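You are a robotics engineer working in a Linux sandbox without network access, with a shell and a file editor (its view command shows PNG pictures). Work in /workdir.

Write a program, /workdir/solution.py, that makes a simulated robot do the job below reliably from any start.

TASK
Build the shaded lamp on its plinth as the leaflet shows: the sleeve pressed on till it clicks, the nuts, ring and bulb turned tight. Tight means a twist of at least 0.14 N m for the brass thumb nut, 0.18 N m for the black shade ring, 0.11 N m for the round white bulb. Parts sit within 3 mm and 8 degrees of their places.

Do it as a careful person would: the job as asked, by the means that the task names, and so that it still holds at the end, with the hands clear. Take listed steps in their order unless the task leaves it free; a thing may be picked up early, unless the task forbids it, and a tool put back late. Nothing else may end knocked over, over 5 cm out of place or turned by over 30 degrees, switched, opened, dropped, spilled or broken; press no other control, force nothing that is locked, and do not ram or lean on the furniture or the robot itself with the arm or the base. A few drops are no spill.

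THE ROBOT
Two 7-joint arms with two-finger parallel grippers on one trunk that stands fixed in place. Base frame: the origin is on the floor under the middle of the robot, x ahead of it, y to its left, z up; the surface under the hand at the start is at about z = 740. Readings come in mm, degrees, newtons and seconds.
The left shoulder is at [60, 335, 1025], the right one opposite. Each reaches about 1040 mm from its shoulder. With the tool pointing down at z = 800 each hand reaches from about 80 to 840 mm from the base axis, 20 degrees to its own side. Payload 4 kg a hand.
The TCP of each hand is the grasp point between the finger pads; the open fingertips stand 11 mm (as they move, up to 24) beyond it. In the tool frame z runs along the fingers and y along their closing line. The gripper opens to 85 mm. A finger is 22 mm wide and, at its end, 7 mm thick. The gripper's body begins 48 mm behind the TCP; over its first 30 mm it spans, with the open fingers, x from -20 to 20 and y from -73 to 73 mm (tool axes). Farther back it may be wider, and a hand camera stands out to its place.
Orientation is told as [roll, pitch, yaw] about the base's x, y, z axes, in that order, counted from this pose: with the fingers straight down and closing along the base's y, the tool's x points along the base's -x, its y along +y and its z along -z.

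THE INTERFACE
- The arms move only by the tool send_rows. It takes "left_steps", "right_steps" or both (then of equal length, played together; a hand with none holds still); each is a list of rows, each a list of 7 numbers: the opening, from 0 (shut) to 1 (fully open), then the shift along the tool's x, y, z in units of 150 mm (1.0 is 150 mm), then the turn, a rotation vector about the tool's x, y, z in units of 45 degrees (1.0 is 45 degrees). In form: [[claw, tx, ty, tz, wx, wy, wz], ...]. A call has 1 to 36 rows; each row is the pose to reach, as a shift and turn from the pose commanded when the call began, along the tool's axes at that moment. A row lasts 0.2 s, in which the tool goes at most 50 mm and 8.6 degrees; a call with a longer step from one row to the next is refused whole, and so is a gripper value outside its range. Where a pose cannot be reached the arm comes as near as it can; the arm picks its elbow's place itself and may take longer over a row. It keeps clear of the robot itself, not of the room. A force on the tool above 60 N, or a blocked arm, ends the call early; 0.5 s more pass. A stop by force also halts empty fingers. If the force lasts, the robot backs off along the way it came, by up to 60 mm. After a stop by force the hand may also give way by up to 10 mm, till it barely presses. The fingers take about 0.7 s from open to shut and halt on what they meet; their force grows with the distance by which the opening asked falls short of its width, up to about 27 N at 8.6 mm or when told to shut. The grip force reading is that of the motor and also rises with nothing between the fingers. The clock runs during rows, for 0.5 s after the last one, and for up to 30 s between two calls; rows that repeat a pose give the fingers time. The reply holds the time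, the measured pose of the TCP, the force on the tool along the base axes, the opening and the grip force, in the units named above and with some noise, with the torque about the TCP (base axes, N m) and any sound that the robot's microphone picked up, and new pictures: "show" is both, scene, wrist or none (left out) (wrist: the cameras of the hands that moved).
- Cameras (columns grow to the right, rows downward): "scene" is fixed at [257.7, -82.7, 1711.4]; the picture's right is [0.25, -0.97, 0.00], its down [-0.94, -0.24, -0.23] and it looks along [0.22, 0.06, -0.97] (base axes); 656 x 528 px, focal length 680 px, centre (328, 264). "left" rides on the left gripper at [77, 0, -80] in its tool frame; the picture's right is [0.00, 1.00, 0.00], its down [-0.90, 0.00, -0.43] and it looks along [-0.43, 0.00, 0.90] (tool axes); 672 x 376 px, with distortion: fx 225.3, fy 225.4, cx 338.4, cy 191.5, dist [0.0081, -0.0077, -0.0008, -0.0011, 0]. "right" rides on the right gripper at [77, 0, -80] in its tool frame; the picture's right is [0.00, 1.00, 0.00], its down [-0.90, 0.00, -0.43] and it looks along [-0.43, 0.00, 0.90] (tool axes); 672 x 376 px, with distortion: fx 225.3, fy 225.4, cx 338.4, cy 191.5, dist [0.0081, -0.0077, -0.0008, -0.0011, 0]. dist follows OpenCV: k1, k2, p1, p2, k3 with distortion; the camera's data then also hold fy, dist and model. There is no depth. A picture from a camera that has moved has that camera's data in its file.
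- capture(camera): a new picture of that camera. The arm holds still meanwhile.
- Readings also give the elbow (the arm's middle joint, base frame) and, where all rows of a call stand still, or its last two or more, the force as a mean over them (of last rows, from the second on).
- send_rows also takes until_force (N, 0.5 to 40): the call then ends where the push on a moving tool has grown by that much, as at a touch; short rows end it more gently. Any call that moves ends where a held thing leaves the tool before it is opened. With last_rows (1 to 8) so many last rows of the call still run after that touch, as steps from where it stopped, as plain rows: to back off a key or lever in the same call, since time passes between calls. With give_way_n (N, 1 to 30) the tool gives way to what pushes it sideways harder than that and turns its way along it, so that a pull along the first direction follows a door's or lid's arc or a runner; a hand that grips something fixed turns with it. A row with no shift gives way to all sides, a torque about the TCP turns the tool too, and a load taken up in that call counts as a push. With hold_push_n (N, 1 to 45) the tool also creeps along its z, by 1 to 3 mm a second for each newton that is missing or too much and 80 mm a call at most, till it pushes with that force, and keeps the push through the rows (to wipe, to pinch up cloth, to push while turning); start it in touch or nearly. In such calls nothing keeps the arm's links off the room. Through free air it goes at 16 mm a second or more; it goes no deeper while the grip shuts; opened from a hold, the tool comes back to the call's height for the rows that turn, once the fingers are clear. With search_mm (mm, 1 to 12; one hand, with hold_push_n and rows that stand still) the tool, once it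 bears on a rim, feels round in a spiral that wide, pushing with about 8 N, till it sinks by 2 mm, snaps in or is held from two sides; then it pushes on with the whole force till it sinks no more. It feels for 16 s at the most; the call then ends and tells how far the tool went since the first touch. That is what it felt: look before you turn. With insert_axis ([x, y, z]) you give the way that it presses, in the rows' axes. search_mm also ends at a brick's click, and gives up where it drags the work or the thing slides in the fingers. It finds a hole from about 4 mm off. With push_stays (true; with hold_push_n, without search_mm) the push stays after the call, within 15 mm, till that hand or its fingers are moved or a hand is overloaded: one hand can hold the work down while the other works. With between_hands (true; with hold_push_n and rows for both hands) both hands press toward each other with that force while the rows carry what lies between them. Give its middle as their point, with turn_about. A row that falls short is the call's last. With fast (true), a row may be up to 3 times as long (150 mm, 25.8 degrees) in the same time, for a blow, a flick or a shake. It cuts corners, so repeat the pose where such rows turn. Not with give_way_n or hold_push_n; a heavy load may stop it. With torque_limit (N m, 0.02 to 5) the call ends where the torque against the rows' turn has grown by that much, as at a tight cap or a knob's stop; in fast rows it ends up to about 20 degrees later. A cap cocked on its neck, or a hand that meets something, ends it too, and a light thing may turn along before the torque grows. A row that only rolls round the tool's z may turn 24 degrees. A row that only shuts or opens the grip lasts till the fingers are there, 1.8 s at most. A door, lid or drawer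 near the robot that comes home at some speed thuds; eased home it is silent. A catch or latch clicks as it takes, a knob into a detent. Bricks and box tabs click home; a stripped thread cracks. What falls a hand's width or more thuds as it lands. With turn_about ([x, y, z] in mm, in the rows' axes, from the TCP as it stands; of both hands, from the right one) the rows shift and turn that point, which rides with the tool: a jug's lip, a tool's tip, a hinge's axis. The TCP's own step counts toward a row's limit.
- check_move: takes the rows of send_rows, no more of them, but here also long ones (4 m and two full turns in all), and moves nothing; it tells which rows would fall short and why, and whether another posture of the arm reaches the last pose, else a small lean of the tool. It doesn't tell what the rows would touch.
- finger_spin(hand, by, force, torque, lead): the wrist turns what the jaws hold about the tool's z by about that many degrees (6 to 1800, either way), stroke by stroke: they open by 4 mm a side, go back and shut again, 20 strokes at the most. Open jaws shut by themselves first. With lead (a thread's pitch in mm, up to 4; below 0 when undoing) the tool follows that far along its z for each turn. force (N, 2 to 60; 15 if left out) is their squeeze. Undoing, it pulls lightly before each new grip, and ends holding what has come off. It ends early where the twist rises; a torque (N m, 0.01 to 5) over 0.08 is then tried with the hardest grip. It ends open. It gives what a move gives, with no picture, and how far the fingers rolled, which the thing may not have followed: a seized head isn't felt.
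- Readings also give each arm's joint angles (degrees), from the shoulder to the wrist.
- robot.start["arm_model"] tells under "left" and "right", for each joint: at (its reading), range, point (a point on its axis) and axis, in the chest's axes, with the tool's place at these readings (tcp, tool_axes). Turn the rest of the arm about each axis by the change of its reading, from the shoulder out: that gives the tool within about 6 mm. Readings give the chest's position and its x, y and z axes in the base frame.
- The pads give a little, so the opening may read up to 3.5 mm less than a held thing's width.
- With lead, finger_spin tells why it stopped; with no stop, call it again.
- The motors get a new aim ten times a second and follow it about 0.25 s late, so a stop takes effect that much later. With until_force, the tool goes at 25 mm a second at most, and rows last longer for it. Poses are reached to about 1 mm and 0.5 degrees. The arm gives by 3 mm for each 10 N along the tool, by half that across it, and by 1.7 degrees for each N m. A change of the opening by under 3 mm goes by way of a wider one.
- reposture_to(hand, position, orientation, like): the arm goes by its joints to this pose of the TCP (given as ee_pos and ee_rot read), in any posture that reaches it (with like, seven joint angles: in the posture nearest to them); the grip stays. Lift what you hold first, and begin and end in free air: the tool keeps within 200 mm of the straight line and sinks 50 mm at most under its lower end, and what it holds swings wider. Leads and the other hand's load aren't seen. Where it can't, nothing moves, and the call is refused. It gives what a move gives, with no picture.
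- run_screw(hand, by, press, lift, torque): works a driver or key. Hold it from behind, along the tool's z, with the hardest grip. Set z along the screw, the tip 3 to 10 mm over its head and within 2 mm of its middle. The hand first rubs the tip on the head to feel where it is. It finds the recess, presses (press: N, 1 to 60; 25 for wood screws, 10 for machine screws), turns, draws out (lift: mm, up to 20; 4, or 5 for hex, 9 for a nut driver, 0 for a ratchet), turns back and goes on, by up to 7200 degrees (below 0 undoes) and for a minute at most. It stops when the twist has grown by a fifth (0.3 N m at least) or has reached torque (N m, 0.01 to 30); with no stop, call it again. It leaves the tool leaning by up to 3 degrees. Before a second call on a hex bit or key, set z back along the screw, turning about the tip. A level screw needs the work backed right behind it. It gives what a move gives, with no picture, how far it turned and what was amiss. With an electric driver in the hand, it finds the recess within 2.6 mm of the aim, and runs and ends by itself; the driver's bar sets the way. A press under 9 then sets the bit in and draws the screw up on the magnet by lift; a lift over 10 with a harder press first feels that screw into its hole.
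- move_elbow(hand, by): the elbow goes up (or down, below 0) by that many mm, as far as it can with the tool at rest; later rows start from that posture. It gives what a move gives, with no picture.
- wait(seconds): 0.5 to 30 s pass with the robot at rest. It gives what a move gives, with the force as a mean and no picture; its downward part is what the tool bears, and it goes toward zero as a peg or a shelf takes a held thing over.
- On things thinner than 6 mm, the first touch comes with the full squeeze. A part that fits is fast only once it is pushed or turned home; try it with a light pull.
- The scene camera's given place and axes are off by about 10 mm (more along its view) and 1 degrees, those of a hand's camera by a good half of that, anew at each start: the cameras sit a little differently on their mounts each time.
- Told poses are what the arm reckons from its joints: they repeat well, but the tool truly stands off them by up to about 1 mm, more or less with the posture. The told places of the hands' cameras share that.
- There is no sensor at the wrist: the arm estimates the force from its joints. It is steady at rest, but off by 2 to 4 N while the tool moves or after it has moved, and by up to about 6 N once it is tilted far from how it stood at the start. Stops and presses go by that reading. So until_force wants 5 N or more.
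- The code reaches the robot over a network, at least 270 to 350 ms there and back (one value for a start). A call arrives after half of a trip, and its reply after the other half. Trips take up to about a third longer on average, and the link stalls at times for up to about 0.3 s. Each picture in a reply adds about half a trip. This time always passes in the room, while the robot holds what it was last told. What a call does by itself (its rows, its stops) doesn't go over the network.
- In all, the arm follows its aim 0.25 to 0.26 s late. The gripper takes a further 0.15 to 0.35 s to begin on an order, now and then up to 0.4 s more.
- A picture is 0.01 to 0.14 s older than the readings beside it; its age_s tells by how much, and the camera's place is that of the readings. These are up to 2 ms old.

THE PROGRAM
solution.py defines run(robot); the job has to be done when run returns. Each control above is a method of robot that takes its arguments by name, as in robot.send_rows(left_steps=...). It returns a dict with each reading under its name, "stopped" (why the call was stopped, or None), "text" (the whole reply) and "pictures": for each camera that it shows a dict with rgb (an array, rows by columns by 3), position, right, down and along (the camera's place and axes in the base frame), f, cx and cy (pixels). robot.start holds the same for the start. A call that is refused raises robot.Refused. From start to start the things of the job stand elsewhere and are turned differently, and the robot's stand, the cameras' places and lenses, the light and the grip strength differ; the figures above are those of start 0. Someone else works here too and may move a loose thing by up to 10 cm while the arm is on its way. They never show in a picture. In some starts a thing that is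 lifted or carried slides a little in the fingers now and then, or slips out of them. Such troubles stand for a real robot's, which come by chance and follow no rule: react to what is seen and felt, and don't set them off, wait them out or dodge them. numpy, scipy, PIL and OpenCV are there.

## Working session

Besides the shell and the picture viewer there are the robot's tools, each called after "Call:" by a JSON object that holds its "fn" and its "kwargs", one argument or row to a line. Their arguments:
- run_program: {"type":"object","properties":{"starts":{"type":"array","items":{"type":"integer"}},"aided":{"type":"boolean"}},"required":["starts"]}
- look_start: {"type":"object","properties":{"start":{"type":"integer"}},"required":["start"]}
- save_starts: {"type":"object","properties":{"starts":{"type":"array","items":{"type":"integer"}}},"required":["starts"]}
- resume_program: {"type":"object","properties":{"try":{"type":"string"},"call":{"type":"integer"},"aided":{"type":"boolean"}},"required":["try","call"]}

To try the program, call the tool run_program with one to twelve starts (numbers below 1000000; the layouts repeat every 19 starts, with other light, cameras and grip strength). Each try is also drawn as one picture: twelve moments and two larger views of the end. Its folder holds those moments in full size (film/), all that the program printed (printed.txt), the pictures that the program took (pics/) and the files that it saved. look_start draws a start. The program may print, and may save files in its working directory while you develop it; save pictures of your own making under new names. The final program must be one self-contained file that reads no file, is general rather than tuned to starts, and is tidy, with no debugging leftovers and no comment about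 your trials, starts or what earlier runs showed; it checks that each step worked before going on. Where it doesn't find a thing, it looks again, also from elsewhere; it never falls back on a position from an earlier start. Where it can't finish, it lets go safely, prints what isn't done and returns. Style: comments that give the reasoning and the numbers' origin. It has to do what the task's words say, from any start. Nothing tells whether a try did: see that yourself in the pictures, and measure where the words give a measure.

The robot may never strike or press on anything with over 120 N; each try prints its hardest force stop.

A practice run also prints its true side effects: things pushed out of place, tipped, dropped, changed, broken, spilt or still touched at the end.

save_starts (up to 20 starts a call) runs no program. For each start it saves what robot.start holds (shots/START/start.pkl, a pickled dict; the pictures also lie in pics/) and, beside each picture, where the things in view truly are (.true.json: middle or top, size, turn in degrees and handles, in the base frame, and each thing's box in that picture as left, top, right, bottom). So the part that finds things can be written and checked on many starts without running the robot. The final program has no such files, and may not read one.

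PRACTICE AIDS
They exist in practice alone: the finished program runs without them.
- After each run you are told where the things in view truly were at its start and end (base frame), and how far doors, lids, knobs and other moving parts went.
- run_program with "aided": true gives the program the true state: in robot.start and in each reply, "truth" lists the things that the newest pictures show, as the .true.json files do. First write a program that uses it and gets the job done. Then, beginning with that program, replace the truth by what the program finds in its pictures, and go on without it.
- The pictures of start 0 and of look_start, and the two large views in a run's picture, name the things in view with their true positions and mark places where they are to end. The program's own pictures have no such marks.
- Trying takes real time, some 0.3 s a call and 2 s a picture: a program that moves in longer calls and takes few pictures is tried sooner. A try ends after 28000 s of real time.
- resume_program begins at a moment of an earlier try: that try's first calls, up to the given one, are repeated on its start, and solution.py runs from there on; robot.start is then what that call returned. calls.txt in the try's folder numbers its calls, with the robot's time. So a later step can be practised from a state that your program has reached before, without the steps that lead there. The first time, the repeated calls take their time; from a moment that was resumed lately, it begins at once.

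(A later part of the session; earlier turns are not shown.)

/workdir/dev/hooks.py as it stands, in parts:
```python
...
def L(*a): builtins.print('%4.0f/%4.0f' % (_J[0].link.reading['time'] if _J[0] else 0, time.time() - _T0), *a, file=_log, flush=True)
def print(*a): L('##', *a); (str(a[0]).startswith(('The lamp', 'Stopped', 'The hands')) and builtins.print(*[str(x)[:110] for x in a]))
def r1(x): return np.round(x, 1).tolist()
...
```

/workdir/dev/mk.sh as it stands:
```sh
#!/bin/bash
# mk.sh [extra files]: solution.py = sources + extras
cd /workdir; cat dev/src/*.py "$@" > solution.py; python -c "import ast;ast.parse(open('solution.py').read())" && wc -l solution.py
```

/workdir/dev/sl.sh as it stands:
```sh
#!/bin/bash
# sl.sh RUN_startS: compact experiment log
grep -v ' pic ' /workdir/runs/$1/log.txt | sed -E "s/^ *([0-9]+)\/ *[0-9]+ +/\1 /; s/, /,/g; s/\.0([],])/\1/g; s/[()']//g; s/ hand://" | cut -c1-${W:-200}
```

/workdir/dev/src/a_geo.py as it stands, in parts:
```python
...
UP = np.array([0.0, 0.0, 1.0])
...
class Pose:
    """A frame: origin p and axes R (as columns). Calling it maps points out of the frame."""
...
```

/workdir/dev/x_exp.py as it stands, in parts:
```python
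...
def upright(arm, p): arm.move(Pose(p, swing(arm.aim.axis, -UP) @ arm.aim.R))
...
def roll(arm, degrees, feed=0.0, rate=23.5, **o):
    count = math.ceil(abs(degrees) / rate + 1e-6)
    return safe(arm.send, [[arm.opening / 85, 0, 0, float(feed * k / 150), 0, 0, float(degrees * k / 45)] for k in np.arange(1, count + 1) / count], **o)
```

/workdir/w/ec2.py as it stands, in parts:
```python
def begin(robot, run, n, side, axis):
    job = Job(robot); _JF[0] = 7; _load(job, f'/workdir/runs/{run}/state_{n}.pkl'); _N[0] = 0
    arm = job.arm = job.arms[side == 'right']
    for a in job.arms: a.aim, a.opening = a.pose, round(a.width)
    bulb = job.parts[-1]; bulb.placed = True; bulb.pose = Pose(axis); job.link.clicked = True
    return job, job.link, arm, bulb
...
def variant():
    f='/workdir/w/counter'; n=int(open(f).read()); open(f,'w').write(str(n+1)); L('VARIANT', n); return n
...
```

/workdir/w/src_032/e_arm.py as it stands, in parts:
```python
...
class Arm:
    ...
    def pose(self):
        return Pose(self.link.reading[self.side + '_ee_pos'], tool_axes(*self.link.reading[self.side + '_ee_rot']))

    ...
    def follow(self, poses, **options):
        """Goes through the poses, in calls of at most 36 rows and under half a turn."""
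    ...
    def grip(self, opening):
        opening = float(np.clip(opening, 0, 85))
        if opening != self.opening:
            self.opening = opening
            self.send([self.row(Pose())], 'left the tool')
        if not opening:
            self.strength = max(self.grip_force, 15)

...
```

Call:
{"fn": "resume_program", "kwargs": {
  "try": "033_start170",
  "call": 466
}}

```text
start 170: the program ran to its end; ended at 961 s after 15 calls; force stops 0; side effects: lamp bulb is still touched; picture: runs/040_start170/film.png
truly, at the start (base frame, mm): porcelain lamp holder middle [500.0, 95.0, 759.0], turned -90.0 degrees; contact insert middle [281.0, -147.0, 749.0], turned -61.0 degrees; enamel lamp shade middle [500.0, -281.0, 763.0], turned 83.0 degrees; brass thumb nut middle [307.0, 159.0, 758.0], turned -178.0 degrees; brass thumb nut middle [397.0, 23.0, 758.0], turned 162.0 degrees; black holder sleeve middle [313.0, -218.0, 772.0], turned 28.0 degrees; black shade ring middle [372.0, -98.0, 758.0], turned 135.0 degrees; round white bulb middle [314.0, -301.0, 791.0], turned 125.0 degrees; orange pin keeper middle [435.0, -413.0, 758.0], turned -90.0 degrees; flat mains blade middle [445.0, -471.0, 766.0], turned -90.0 degrees; flat mains blade middle [445.0, -509.0, 766.0], turned -90.0 degrees; green circuit board middle [365.0, -475.0, 766.0], turned -90.0 degrees; shaded lamp leaflet middle [705.0, -65.0, 873.0], turned -88.0 degrees; lamp plinth middle [475.0, -90.0, 769.0], turned -90.0 degrees; night light leaflet middle [654.0, -605.0, 873.0], turned -90.0 degrees; night light back shell middle [441.0, -605.0, 783.0], turned -90.0 degrees
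truly, at the end (base frame, mm): porcelain lamp holder middle [476.0, -90.0, 781.0], turned -92.0 degrees; enamel lamp shade middle [477.0, -90.0, 817.0], turned -159.0 degrees; black holder sleeve middle [476.0, -89.0, 809.0], turned 87.0 degrees; black shade ring middle [476.0, -89.0, 814.0], turned -173.0 degrees; round white bulb middle [476.0, -89.0, 847.0], turned 93.0 degrees; lamp plinth middle [475.0, -90.0, 769.0], turned -91.0 degrees; shaded lamp work board middle [425.0, -90.0, 757.0], turned -90.0 degrees; shaded lamp leaflet middle [705.0, -65.0, 873.0], turned -88.0 degrees; flat mains blade middle [445.0, -471.0, 766.0], turned -90.0 degrees; green circuit board middle [365.0, -475.0, 766.0], turned -90.0 degrees; flat mains blade middle [445.0, -509.0, 766.0], turned -90.0 degrees; orange pin keeper middle [435.0, -413.0, 758.0], turned -90.0 degrees; night light back shell middle [441.0, -605.0, 783.0], turned -90.0 degrees; night light work board middle [400.0, -605.0, 759.0], turned -90.0 degrees; black panda ear middle [324.0, -655.0, 763.0], turned -90.0 degrees; panda eye middle [378.0, -685.0, 761.0], turned -90.0 degrees
variant 1 (0, 1) 12 popped at 1.05 False
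```

Call:
{"fn": "resume_program", "kwargs": {
  "try": "033_start170",
  "call": 466
}}

```text
start 170: the program ran to its end; ended at 963 s after 15 calls; force stops 0; side effects: lamp bulb is still touched; picture: runs/041_start170/film.png
truly, at the start (base frame, mm): porcelain lamp holder middle [500.0, 95.0, 759.0], turned -90.0 degrees; contact insert middle [281.0, -147.0, 749.0], turned -61.0 degrees; enamel lamp shade middle [500.0, -281.0, 763.0], turned 83.0 degrees; brass thumb nut middle [307.0, 159.0, 758.0], turned -178.0 degrees; brass thumb nut middle [397.0, 23.0, 758.0], turned 162.0 degrees; black holder sleeve middle [313.0, -218.0, 772.0], turned 28.0 degrees; black shade ring middle [372.0, -98.0, 758.0], turned 135.0 degrees; round white bulb middle [314.0, -301.0, 791.0], turned 125.0 degrees; orange pin keeper middle [435.0, -413.0, 758.0], turned -90.0 degrees; flat mains blade middle [445.0, -471.0, 766.0], turned -90.0 degrees; flat mains blade middle [445.0, -509.0, 766.0], turned -90.0 degrees; green circuit board middle [365.0, -475.0, 766.0], turned -90.0 degrees; shaded lamp leaflet middle [705.0, -65.0, 873.0], turned -88.0 degrees; lamp plinth middle [475.0, -90.0, 769.0], turned -90.0 degrees; night light leaflet middle [654.0, -605.0, 873.0], turned -90.0 degrees; night light back shell middle [441.0, -605.0, 783.0], turned -90.0 degrees
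truly, at the end (base frame, mm): porcelain lamp holder middle [475.0, -90.0, 781.0], turned -91.0 degrees; enamel lamp shade middle [475.0, -90.0, 817.0], turned -164.0 degrees; black holder sleeve middle [475.0, -89.0, 809.0], turned 82.0 degrees; black shade ring middle [475.0, -89.0, 814.0], turned -179.0 degrees; round white bulb middle [474.0, -89.0, 846.0], turned -3.0 degrees; lamp plinth middle [475.0, -90.0, 769.0], turned -91.0 degrees; shaded lamp work board middle [425.0, -90.0, 757.0], turned -90.0 degrees; shaded lamp leaflet middle [705.0, -65.0, 873.0], turned -88.0 degrees; flat mains blade middle [445.0, -471.0, 766.0], turned -90.0 degrees; green circuit board middle [365.0, -475.0, 766.0], turned -90.0 degrees; flat mains blade middle [445.0, -509.0, 766.0], turned -90.0 degrees; orange pin keeper middle [435.0, -413.0, 758.0], turned -90.0 degrees; night light back shell middle [441.0, -605.0, 783.0], turned -90.0 degrees; night light work board middle [400.0, -605.0, 759.0], turned -90.0 degrees; black panda ear middle [324.0, -655.0, 763.0], turned -90.0 degrees; panda eye middle [378.0, -685.0, 761.0], turned -90.0 degrees
variant 2 (-1, 0) 12 popped at 1.05 False
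```

```bash
cd /workdir; for r in 039 040 041; do W=230 dev/sl.sh ${r}_start170 | grep -E 'OFF|pop|Err'; done
```

```text
943 OFF 0,-1 0 12 True True [476.2,-89.6,873.1] [476.1,-89.7,872.2] 2.3
950 OFF 0,-1 0.35 12 True True [475.8,-89.8,873.2] [475.8,-89.6,872.1] 2.0
957 OFF 0,-1 0.7 12 True True [476.1,-89.9,873.5] [476.1,-89.9,872.2] 2.0
964 OFF 0,-1 1.05 12 True True [475.9,-90.4,873.5] [476.3,-90.3,872.4] 2.0
968 18 L 10  [476.2,-91.4,873.8] [0,0,-120.1] F [-0.8,-0.5,0.5] Tz 0.0 w 44.9 2.1 j []  [heard: pop]
968 OFF 0,-1 1.4 12 False False [476.2,-91.4,873.8] [476.2,-91.4,873.8] 2.1
943 OFF 0,1 0 12 True True [476.2,-89.7,872.8] [476.1,-89.8,871.9] 1.8
950 OFF 0,1 0.35 12 True True [475.9,-89.8,873.2] [476.1,-89.6,871.8] 2.3
957 OFF 0,1 0.7 12 True True [476.2,-89.3,873.4] [475.7,-89.5,872.3] 2.5
961 15 L 10  [476.2,-88.9,873.5] [-0.1,-0.1,-120.1] F [-0.6,0.7,0.7] Tz -0.05 w 44.9 2.1 j []  [heard: pop]
961 OFF 0,1 1.05 12 False False [476.2,-88.9,873.5] [476.2,-88.9,873.5] 2.1
945 OFF -1,0 0 12 True True [475.8,-89.7,872.1] [476.3,-89.7,871.2] 1.9
952 OFF -1,0 0.35 12 True True [475.5,-89.8,872.1] [476.2,-89.6,871.1] 2.0
959 OFF -1,0 0.7 12 True True [475.9,-89.7,872.1] [476.1,-89.6,871.3] 1.9
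963 15 L 10  [474.8,-89.5,872.5] [-0.2,-0.3,149.8] F [0,0.7,3.3] Tz -0.11 w 44.9 2.1 j []  [heard: pop]
963 OFF -1,0 1.05 12 False False [474.8,-89.5,872.5] [474.8,-89.5,872.5] 2.1
```

```bash
cd /workdir; cat > w/e13.py <<'E'
def _run(robot):
    job, link, arm, bulb = begin(robot, '033_start170', 429, 'left', [476.12, -90.38, 808.3])
    n = variant(); home = np.array([476.0, -89.9, 873.9]); arm.aim = Pose([476.12, -90.38, 873.9], arm.aim.R)
    opening, lift = [(42.6, 1.6), (42.6, -1.6), (42.6, 0), (41.0, -3)][n]
    upright(arm, home + 2 * UP); upright(arm, home)
    arm.grip(opening); arm.roll(167, 3.6); off = -1
    if link.clicked:
        base = arm.aim.p + lift * UP
        for off in (0, 0.3, 0.6, 0.9, 1.2, 1.5, 1.8, 2.1, 2.5, 3):
            arm.follow([Pose(base + [0, -off, 0], arm.aim.R)])
            arm.roll(-120, 3.6); c = link.clicked; p = r1(arm.pose.p)
            if c: arm.roll(120, 3.6)
            L('OFF', opening, lift, off, c, link.clicked, p, r1(arm.pose.p), arm.grip_force, link.reading['left_ft_force'])
            if not link.clicked: break
    builtins.print('variant', n, opening, lift, 'popped at', off, link.clicked)
E
echo 0 > w/counter; dev/mk.sh dev/hooks.py dev/x_exp.py w/ec2.py w/e13.py
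```

```text
1775 solution.py
```

Call:
{"fn": "resume_program", "kwargs": {
  "try": "033_start170",
  "call": 466
}}

```text
start 170: the program ran to its end; ended at 937 s after 4 calls; force stops 0; side effects: lamp bulb is still touched; picture: runs/042_start170/film.png
truly, at the start (base frame, mm): porcelain lamp holder middle [500.0, 95.0, 759.0], turned -90.0 degrees; contact insert middle [281.0, -147.0, 749.0], turned -61.0 degrees; enamel lamp shade middle [500.0, -281.0, 763.0], turned 83.0 degrees; brass thumb nut middle [307.0, 159.0, 758.0], turned -178.0 degrees; brass thumb nut middle [397.0, 23.0, 758.0], turned 162.0 degrees; black holder sleeve middle [313.0, -218.0, 772.0], turned 28.0 degrees; black shade ring middle [372.0, -98.0, 758.0], turned 135.0 degrees; round white bulb middle [314.0, -301.0, 791.0], turned 125.0 degrees; orange pin keeper middle [435.0, -413.0, 758.0], turned -90.0 degrees; flat mains blade middle [445.0, -471.0, 766.0], turned -90.0 degrees; flat mains blade middle [445.0, -509.0, 766.0], turned -90.0 degrees; green circuit board middle [365.0, -475.0, 766.0], turned -90.0 degrees; shaded lamp leaflet middle [705.0, -65.0, 873.0], turned -88.0 degrees; lamp plinth middle [475.0, -90.0, 769.0], turned -90.0 degrees; night light leaflet middle [654.0, -605.0, 873.0], turned -90.0 degrees; night light back shell middle [441.0, -605.0, 783.0], turned -90.0 degrees
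truly, at the end (base frame, mm): porcelain lamp holder middle [475.0, -90.0, 781.0], turned -92.0 degrees; enamel lamp shade middle [474.0, -89.0, 816.0], turned 33.0 degrees; black holder sleeve middle [475.0, -89.0, 808.0], turned -82.0 degrees; black shade ring middle [475.0, -89.0, 813.0], turned 18.0 degrees; round white bulb middle [475.0, -89.0, 846.0], turned -29.0 degrees; lamp plinth middle [475.0, -90.0, 769.0], turned -91.0 degrees; shaded lamp work board middle [425.0, -90.0, 757.0], turned -90.0 degrees; shaded lamp leaflet middle [705.0, -65.0, 873.0], turned -88.0 degrees; flat mains blade middle [445.0, -471.0, 766.0], turned -90.0 degrees; green circuit board middle [365.0, -475.0, 766.0], turned -90.0 degrees; flat mains blade middle [445.0, -509.0, 766.0], turned -90.0 degrees; orange pin keeper middle [435.0, -413.0, 758.0], turned -90.0 degrees; night light back shell middle [441.0, -605.0, 783.0], turned -90.0 degrees; night light work board middle [400.0, -605.0, 759.0], turned -90.0 degrees; black panda ear middle [324.0, -655.0, 763.0], turned -90.0 degrees; panda eye middle [378.0, -685.0, 761.0], turned -90.0 degrees
variant 0 42.6 1.6 popped at -1 False
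```

Call:
{"fn": "resume_program", "kwargs": {
  "try": "033_start170",
  "call": 466
}}

```text
start 170: the program ran to its end; ended at 961 s after 15 calls; force stops 0; side effects: lamp bulb is still touched; picture: runs/043_start170/film.png
truly, at the start (base frame, mm): porcelain lamp holder middle [500.0, 95.0, 759.0], turned -90.0 degrees; contact insert middle [281.0, -147.0, 749.0], turned -61.0 degrees; enamel lamp shade middle [500.0, -281.0, 763.0], turned 83.0 degrees; brass thumb nut middle [307.0, 159.0, 758.0], turned -178.0 degrees; brass thumb nut middle [397.0, 23.0, 758.0], turned 162.0 degrees; black holder sleeve middle [313.0, -218.0, 772.0], turned 28.0 degrees; black shade ring middle [372.0, -98.0, 758.0], turned 135.0 degrees; round white bulb middle [314.0, -301.0, 791.0], turned 125.0 degrees; orange pin keeper middle [435.0, -413.0, 758.0], turned -90.0 degrees; flat mains blade middle [445.0, -471.0, 766.0], turned -90.0 degrees; flat mains blade middle [445.0, -509.0, 766.0], turned -90.0 degrees; green circuit board middle [365.0, -475.0, 766.0], turned -90.0 degrees; shaded lamp leaflet middle [705.0, -65.0, 873.0], turned -88.0 degrees; lamp plinth middle [475.0, -90.0, 769.0], turned -90.0 degrees; night light leaflet middle [654.0, -605.0, 873.0], turned -90.0 degrees; night light back shell middle [441.0, -605.0, 783.0], turned -90.0 degrees
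truly, at the end (base frame, mm): porcelain lamp holder middle [475.0, -90.0, 781.0], turned -92.0 degrees; enamel lamp shade middle [476.0, -92.0, 816.0], turned -177.0 degrees; brass thumb nut middle [476.0, -44.0, 786.0], turned -110.0 degrees; black holder sleeve middle [475.0, -91.0, 808.0], turned 68.0 degrees; black shade ring middle [475.0, -91.0, 813.0], turned 168.0 degrees; round white bulb middle [475.0, -91.0, 846.0], turned 91.0 degrees; lamp plinth middle [475.0, -90.0, 769.0], turned -91.0 degrees; shaded lamp work board middle [425.0, -90.0, 757.0], turned -90.0 degrees; shaded lamp leaflet middle [705.0, -65.0, 873.0], turned -88.0 degrees; flat mains blade middle [445.0, -471.0, 766.0], turned -90.0 degrees; green circuit board middle [365.0, -475.0, 766.0], turned -90.0 degrees; flat mains blade middle [445.0, -509.0, 766.0], turned -90.0 degrees; orange pin keeper middle [435.0, -413.0, 758.0], turned -90.0 degrees; night light back shell middle [441.0, -605.0, 783.0], turned -90.0 degrees; night light work board middle [400.0, -605.0, 759.0], turned -90.0 degrees; black panda ear middle [324.0, -655.0, 763.0], turned -90.0 degrees
variant 1 42.6 -1.6 popped at 0.9 False
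```

Call:
{"fn": "resume_program", "kwargs": {
  "try": "033_start170",
  "call": 466
}}

```text
start 170: the program ran to its end; ended at 961 s after 15 calls; force stops 0; side effects: lamp bulb is still touched; picture: runs/044_start170/film.png
truly, at the start (base frame, mm): porcelain lamp holder middle [500.0, 95.0, 759.0], turned -90.0 degrees; contact insert middle [281.0, -147.0, 749.0], turned -61.0 degrees; enamel lamp shade middle [500.0, -281.0, 763.0], turned 83.0 degrees; brass thumb nut middle [307.0, 159.0, 758.0], turned -178.0 degrees; brass thumb nut middle [397.0, 23.0, 758.0], turned 162.0 degrees; black holder sleeve middle [313.0, -218.0, 772.0], turned 28.0 degrees; black shade ring middle [372.0, -98.0, 758.0], turned 135.0 degrees; round white bulb middle [314.0, -301.0, 791.0], turned 125.0 degrees; orange pin keeper middle [435.0, -413.0, 758.0], turned -90.0 degrees; flat mains blade middle [445.0, -471.0, 766.0], turned -90.0 degrees; flat mains blade middle [445.0, -509.0, 766.0], turned -90.0 degrees; green circuit board middle [365.0, -475.0, 766.0], turned -90.0 degrees; shaded lamp leaflet middle [705.0, -65.0, 873.0], turned -88.0 degrees; lamp plinth middle [475.0, -90.0, 769.0], turned -90.0 degrees; night light leaflet middle [654.0, -605.0, 873.0], turned -90.0 degrees; night light back shell middle [441.0, -605.0, 783.0], turned -90.0 degrees
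truly, at the end (base frame, mm): porcelain lamp holder middle [475.0, -90.0, 781.0], turned -92.0 degrees; enamel lamp shade middle [476.0, -92.0, 816.0], turned 167.0 degrees; brass thumb nut middle [476.0, -44.0, 786.0], turned -110.0 degrees; black holder sleeve middle [475.0, -91.0, 808.0], turned 52.0 degrees; black shade ring middle [475.0, -91.0, 813.0], turned 152.0 degrees; round white bulb middle [476.0, -92.0, 846.0], turned 91.0 degrees; lamp plinth middle [475.0, -90.0, 769.0], turned -91.0 degrees; shaded lamp work board middle [425.0, -90.0, 757.0], turned -90.0 degrees; shaded lamp leaflet middle [705.0, -65.0, 873.0], turned -88.0 degrees; flat mains blade middle [445.0, -471.0, 766.0], turned -90.0 degrees; green circuit board middle [365.0, -475.0, 766.0], turned -90.0 degrees; flat mains blade middle [445.0, -509.0, 766.0], turned -90.0 degrees; orange pin keeper middle [435.0, -413.0, 758.0], turned -90.0 degrees; night light back shell middle [441.0, -605.0, 783.0], turned -90.0 degrees; night light work board middle [400.0, -605.0, 759.0], turned -90.0 degrees; black panda ear middle [324.0, -655.0, 763.0], turned -90.0 degrees
variant 2 42.6 0 popped at 0.9 False
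```

```bash
cd /workdir; for r in 042 043 044; do W=230 dev/sl.sh ${r}_start170 | grep -E 'OFF|pop|Err'; done
```

```text
937 4 L 14  [475.9,-89.6,872.4] [-0.1,-0.3,119.5] F [0.5,-1,1.3] Tz -0.1 w 44.9 4.5 j []  [heard: pop]
943 OFF 42.6 -1.6 0 True True [476.1,-89.6,872.8] [476.2,-90.4,870.9] 4.6 [0.5,0.2,3.5]
950 OFF 42.6 -1.6 0.3 True True [476.1,-90,872.2] [476.3,-90,870.4] 4.3 [-0.6,-0.6,2]
957 OFF 42.6 -1.6 0.6 True True [476.1,-89.9,871.8] [476.2,-90,870.8] 4.3 [-1,-0.4,1.2]
961 15 L 10  [475.8,-91.2,871.3] [-0.1,0.1,-119.9] F [-0.2,0.5,0.6] Tz -0.04 w 44.9 4.0 j []  [heard: pop]
961 OFF 42.6 -1.6 0.9 False False [475.8,-91.2,871.3] [475.8,-91.2,871.3] 4.0 [-0.2,0.5,0.6]
943 OFF 42.6 0 0 True True [476.1,-89.6,873.7] [476.1,-90.3,872.3] 5.2 [0,0.2,1]
950 OFF 42.6 0 0.3 True True [476,-89.7,873.5] [476,-90,872.4] 5.4 [-1,-0.1,2]
957 OFF 42.6 0 0.6 True True [476.3,-89.9,873.6] [476.1,-90.2,872.2] 4.4 [-1.7,-0.2,0.7]
961 15 L 10  [476.1,-91.2,873.2] [0,-0.2,-120] F [-1.2,1.4,1.8] Tz -0.08 w 44.9 4.8 j []  [heard: pop]
961 OFF 42.6 0 0.9 False False [476.1,-91.2,873.2] [476.1,-91.2,873.2] 4.8 [-1.2,1.4,1.8]
```

```bash
cd /workdir; for r in 031_start116 033_start156 033_start159 033_start161 033_start163 033_start166 033_start170 033_start165; do echo $r; grep -A400 'mount bulb' runs/$r/log.txt | grep -E '< find_axis|heard: pop|heard: snap|> screw' | sed -E 's/^ *([0-9]+)\/ *[0-9]+ +/\1 /; s/, /,/g; s/ was \[[^]]*\]//; s/share.*//; s/F \[.*Tz//' | cut -c1-110 | tr '\n' ';' | cut -c1-900; echo; done
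```

```text
031_start116
1363 > screw bulb;1375 < find_axis [425.   -90.93] z 808.1 ;1384 750 L 25  [425.4,-91.0,874.5] [0.1,0.0,-45.1]  0.05 w 44.9 2.1 j [75,143]  ['heard: pop'];1421 < find_axis [424.52 -91.18] z 808.1 ;1437 782 L 11 f18 [425.5,-91.7,840.4] [0.0,-0.1,-150.2]  0.22 w 48.8 3.4 j [57,-70]  ['heard: snap'];1448 > screw bulb;1463 < find_axis [425.2 -90.8] z 807.4 ;

033_start156
946 > screw bulb;958 < find_axis [425.11  59.28] z 808.0 ;969 502 R 25  [425.0,58.9,875.2] [-0.1,-0.1,102.2]  -0.07 w 44.8 2.6 j [58,-126]  ['heard: pop'];1017 < find_axis [425.28  59.03] z 808.6 ;1074 < find_axis [425.18  59.14] z 808.7 ;1090 566 R 10 f18 [425.4,59.1,840.7] [0.1,0.0,39.9]  0.02 w 48.0 0.0 j [62,144] row 10 (right hand): TOUCH; cm;1101 > screw bulb;1116 < find_axis [425.27  59.64] z 807.6 ;

033_start159
1179 > screw bulb;1194 < find_axis [525.04  62.02] z 808.3 ;1203 652 R 25  [525.0,62.7,873.6] [0.1,0.1,89.5]  -0.09 w 44.8 0.8 j [70,-118]  ['heard: pop'];1257 < find_axis [524.9   63.33] z 808.2 ;1272 685 R 10 f18 [525.4,63.4,840.1] [-0.3,-0.3,29.0]  -0.05 w 48.8 3.5 j [69,148]  ['heard: snap'];1284 > screw bulb;1299 < find_axis [525.18  62.2 ] z 808.3 ;1302 704 R 1  [525.3,62.4,874.0] [0.1,-0.1,30.7]  -0.13 w 44.8 1.8 j [74,150]  ['heard: pop'];1360 < find_axis [525.17  63.35] z 810.5 ;1377 738 R 11 f18 [525.6,64.1,840.3] [-0.2,-0.3,29.0]  0.09 w 48.1 2.6 j [70,148]  ['heard: snap'];1399 754 R 7  [533.1,-114.6,911.5] [0.3,-8.0,-20.2]  -0.1 w 85.1 0.0 j [58,111]  ['heard: pop'];

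033_start161
860 > screw bulb;872 < find_axis [575.35   9.57] z 808.2 ;883 455 R 25  [575.1,9.7,874.7] [-0.2,-0.1,65.3]  -0.01 w 44.9 1.8 j [73,-133]  ['heard: pop'];936 < find_axis [575.26   9.37] z 808.2 ;952 488 R 10 f18 [576.0,9.2,840.2] [0.1,-0.2,21.2]  0.01 w 49.3 2.7 j [70,149]  ['heard: snap'];965 > screw bulb;981 < find_axis [574.89   9.29] z 806.9 ;

033_start163
924 > screw bulb;936 < find_axis [424.7  110.64] z 807.5 ;940 480 R 1  [424.7,110.7,874.3] [-0.3,0.1,35.4]  0.13 w 44.9 3.4 j [75,135]  ['heard: pop'];995 < find_axis [424.58 110.76] z 808.6 ;1010 514 R 10 f18 [424.5,111.3,841.0] [-0.3,-0.4,41.3]  0.14 w 49.3 3.9 j [66,144]  ['heard: snap'];1024 > screw bulb;1040 < find_axis [424.76 110.48] z 807.5 ;1043 533 R 1  [425.1,110.9,872.5] [0.1,-0.1,45.8]  -0.02 w 44.9 2.3 j [71,150]  ['heard: pop'];1101 < find_axis [424.84 110.71] z 808.5 ;1116 567 R 10 f18 [424.6,111.3,840.7] [-0.3,-0.3,42.0]  0.28 w 49.5 3.8 j [67,145]  ['heard: snap'];1128 > screw bulb;1144 < find_axis [424.73 110.5 ] z 807.6 ;

033_start166
828 > screw bulb;840 < find_axis [575.14 -41.24] z 808.2 ;848 451 L 25  [575.2,-40.8,874.7] [0.0,-0.1,-15.1]  -0.01 w 44.8 2.6 j [76,144]  ['heard: pop'];888 < find_axis [574.71 -41.47] z 807.5 ;904 483 L 10 f18 [575.2,-42.1,840.2] [-0.2,0.2,-149.9]  0.05 w 49.2 3.1 j [69,-61]  ['heard: snap'];916 > screw bulb;930 < find_axis [575.33 -41.1 ] z 806.5 ;

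033_start170
914 > screw bulb;926 < find_axis [476.12 -90.38] z 808.4 ;936 468 L 25  [476.6,-90.5,874.0] [0.1,-0.1,-13.4]  -0.09 w 44.9 4.4 j [70,130]  ['heard: pop'];974 < find_axis [475.94 -90.33] z 808.2 ;992 499 L 10 f18 [476.5,-91.3,840.1] [-0.2,0.0,-149.8]  0.0 w 49.1 4.4 j [62,-68]  ['heard: snap'];1004 > screw bulb;1019 < find_axis [476.27 -90.42] z 807.2 ;1028 519 L 25  [476.8,-90.4,872.1] [0.0,-0.2,-3.6]  0.06 w 44.9 3.8 j [70,118]  ['heard: pop'];1068 < find_axis [476.25 -90.48] z 807.5 ;1083 550 L 11 f18 [476.5,-91.8,840.3] [-0.2,0.1,-150.0]  0.08 w 50.0 3.7 j [62,-68]  ['heard: snap'];1095 > screw bulb;1109 < find_axis [476.22 -90.31] z 806.4 ;1119 570 L 25  [476.6,-90.6,871.4] [0.0,-0.2,-3.6]  -0.01 w 44.9 3.0 j [70,119]  ['heard: pop'];1156 < find_axis [476.15 -90.81] z 806.1 ;1172 601 L 10 f18 [476.6,-91.4,840.3] [-0.2,-0.1,-149.9]  0.04 w 49.6 4.6 j [62,-68]  ['heard: snap'];1184 > s

033_start165
915 > screw bulb;929 < find_axis [525.42  60.14] z 807.5 ;969 506 L 25  [525.5,60.2,868.8] [0.1,-0.3,-11.4]  0.1 w 44.8 2.4 j [65,134]  ['heard: pop'];1008 < find_axis [525.59  59.44] z 801.3 ;1023 537 L 10 f18 [525.4,58.7,840.7] [-0.1,0.2,-149.9]  0.15 w 49.8 4.2 j [55,-50]  ['heard: snap'];1036 > screw bulb;1052 < find_axis [525.39  59.82] z 799.8 ;1072 567 L 9  [525.8,59.9,865.3] [0.1,-0.4,118.3]  0.16 w 44.8 1.8 j [58,27]  ['heard: pop'];1112 < find_axis [525.96  58.59] z 799.0 ;1128 598 L 10 f18 [526.2,58.2,841.1] [-0.4,0.0,-149.9]  0.24 w 48.3 0.0 j [56,-49] row 10 (left hand): TOUCH; ;1140 > screw bulb;1154 < find_axis [525.44  59.92] z 798.5 ;
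```

```bash
cd /workdir && wc -l dev/src/*.py && ls dev w | head -100
```

```text
  250 dev/src/a_geo.py
   65 dev/src/b_shapes.py
  219 dev/src/c_view.py
  216 dev/src/d_find.py
  202 dev/src/e_arm.py
  661 dev/src/f_job.py
 1613 total
dev:
base.py
cal0.py
data0.py
hooks.py
lg.sh
lib.py
meas.py
mk.sh
mont.py
replay.py
sl.sh
src
sub.py
t1.py
t10.py
t2.py
t3.py
t4.py
t5.py
t6.py
t7.py
t8.py
t9.py
tune.py
x_drop.py
x_exp.py
x_few.py
x_first.py
x_survey.py

w:
a.png
b_old.py
cal_006_start21_left.npy
cal_006_start21_right.npy
cal_006_start23_left.npy
cal_006_start23_right.npy
cal_006_start27_left.npy
cal_006_start27_right.npy
cal_006_start29_left.npy
cal_006_start29_right.npy
cal_006_start31_left.npy
cal_006_start31_right.npy
cal_006_start36_left.npy
cal_006_start36_right.npy
cols.pkl
counter
e1.py
e10.py
e11.py
e12.py
e13.py
e2.py
e3.py
e4.py
e5.py
e6.py
e7.py
e8.py
e9.py
ec2.py
ecommon.py
ed1.py
ed2.py
ed3.py
ed4.py
ed5.py
ed6.py
ed7.py
ed8.py
ed9.py
feat0.pkl
feat1.pkl
leaf.png
m.png
mem.log
o0.txt
o1
o1.txt
o2
o2.txt
parts.png
pops.py
q.py
q1.py
q2.py
q3.py
q4.py
q5.py
q6.py
q7.py
q8.py
scenes0.png
scenes1.png
scenes2.png
src_032
survey114.pkl
survey115.pkl
survey116.pkl
```

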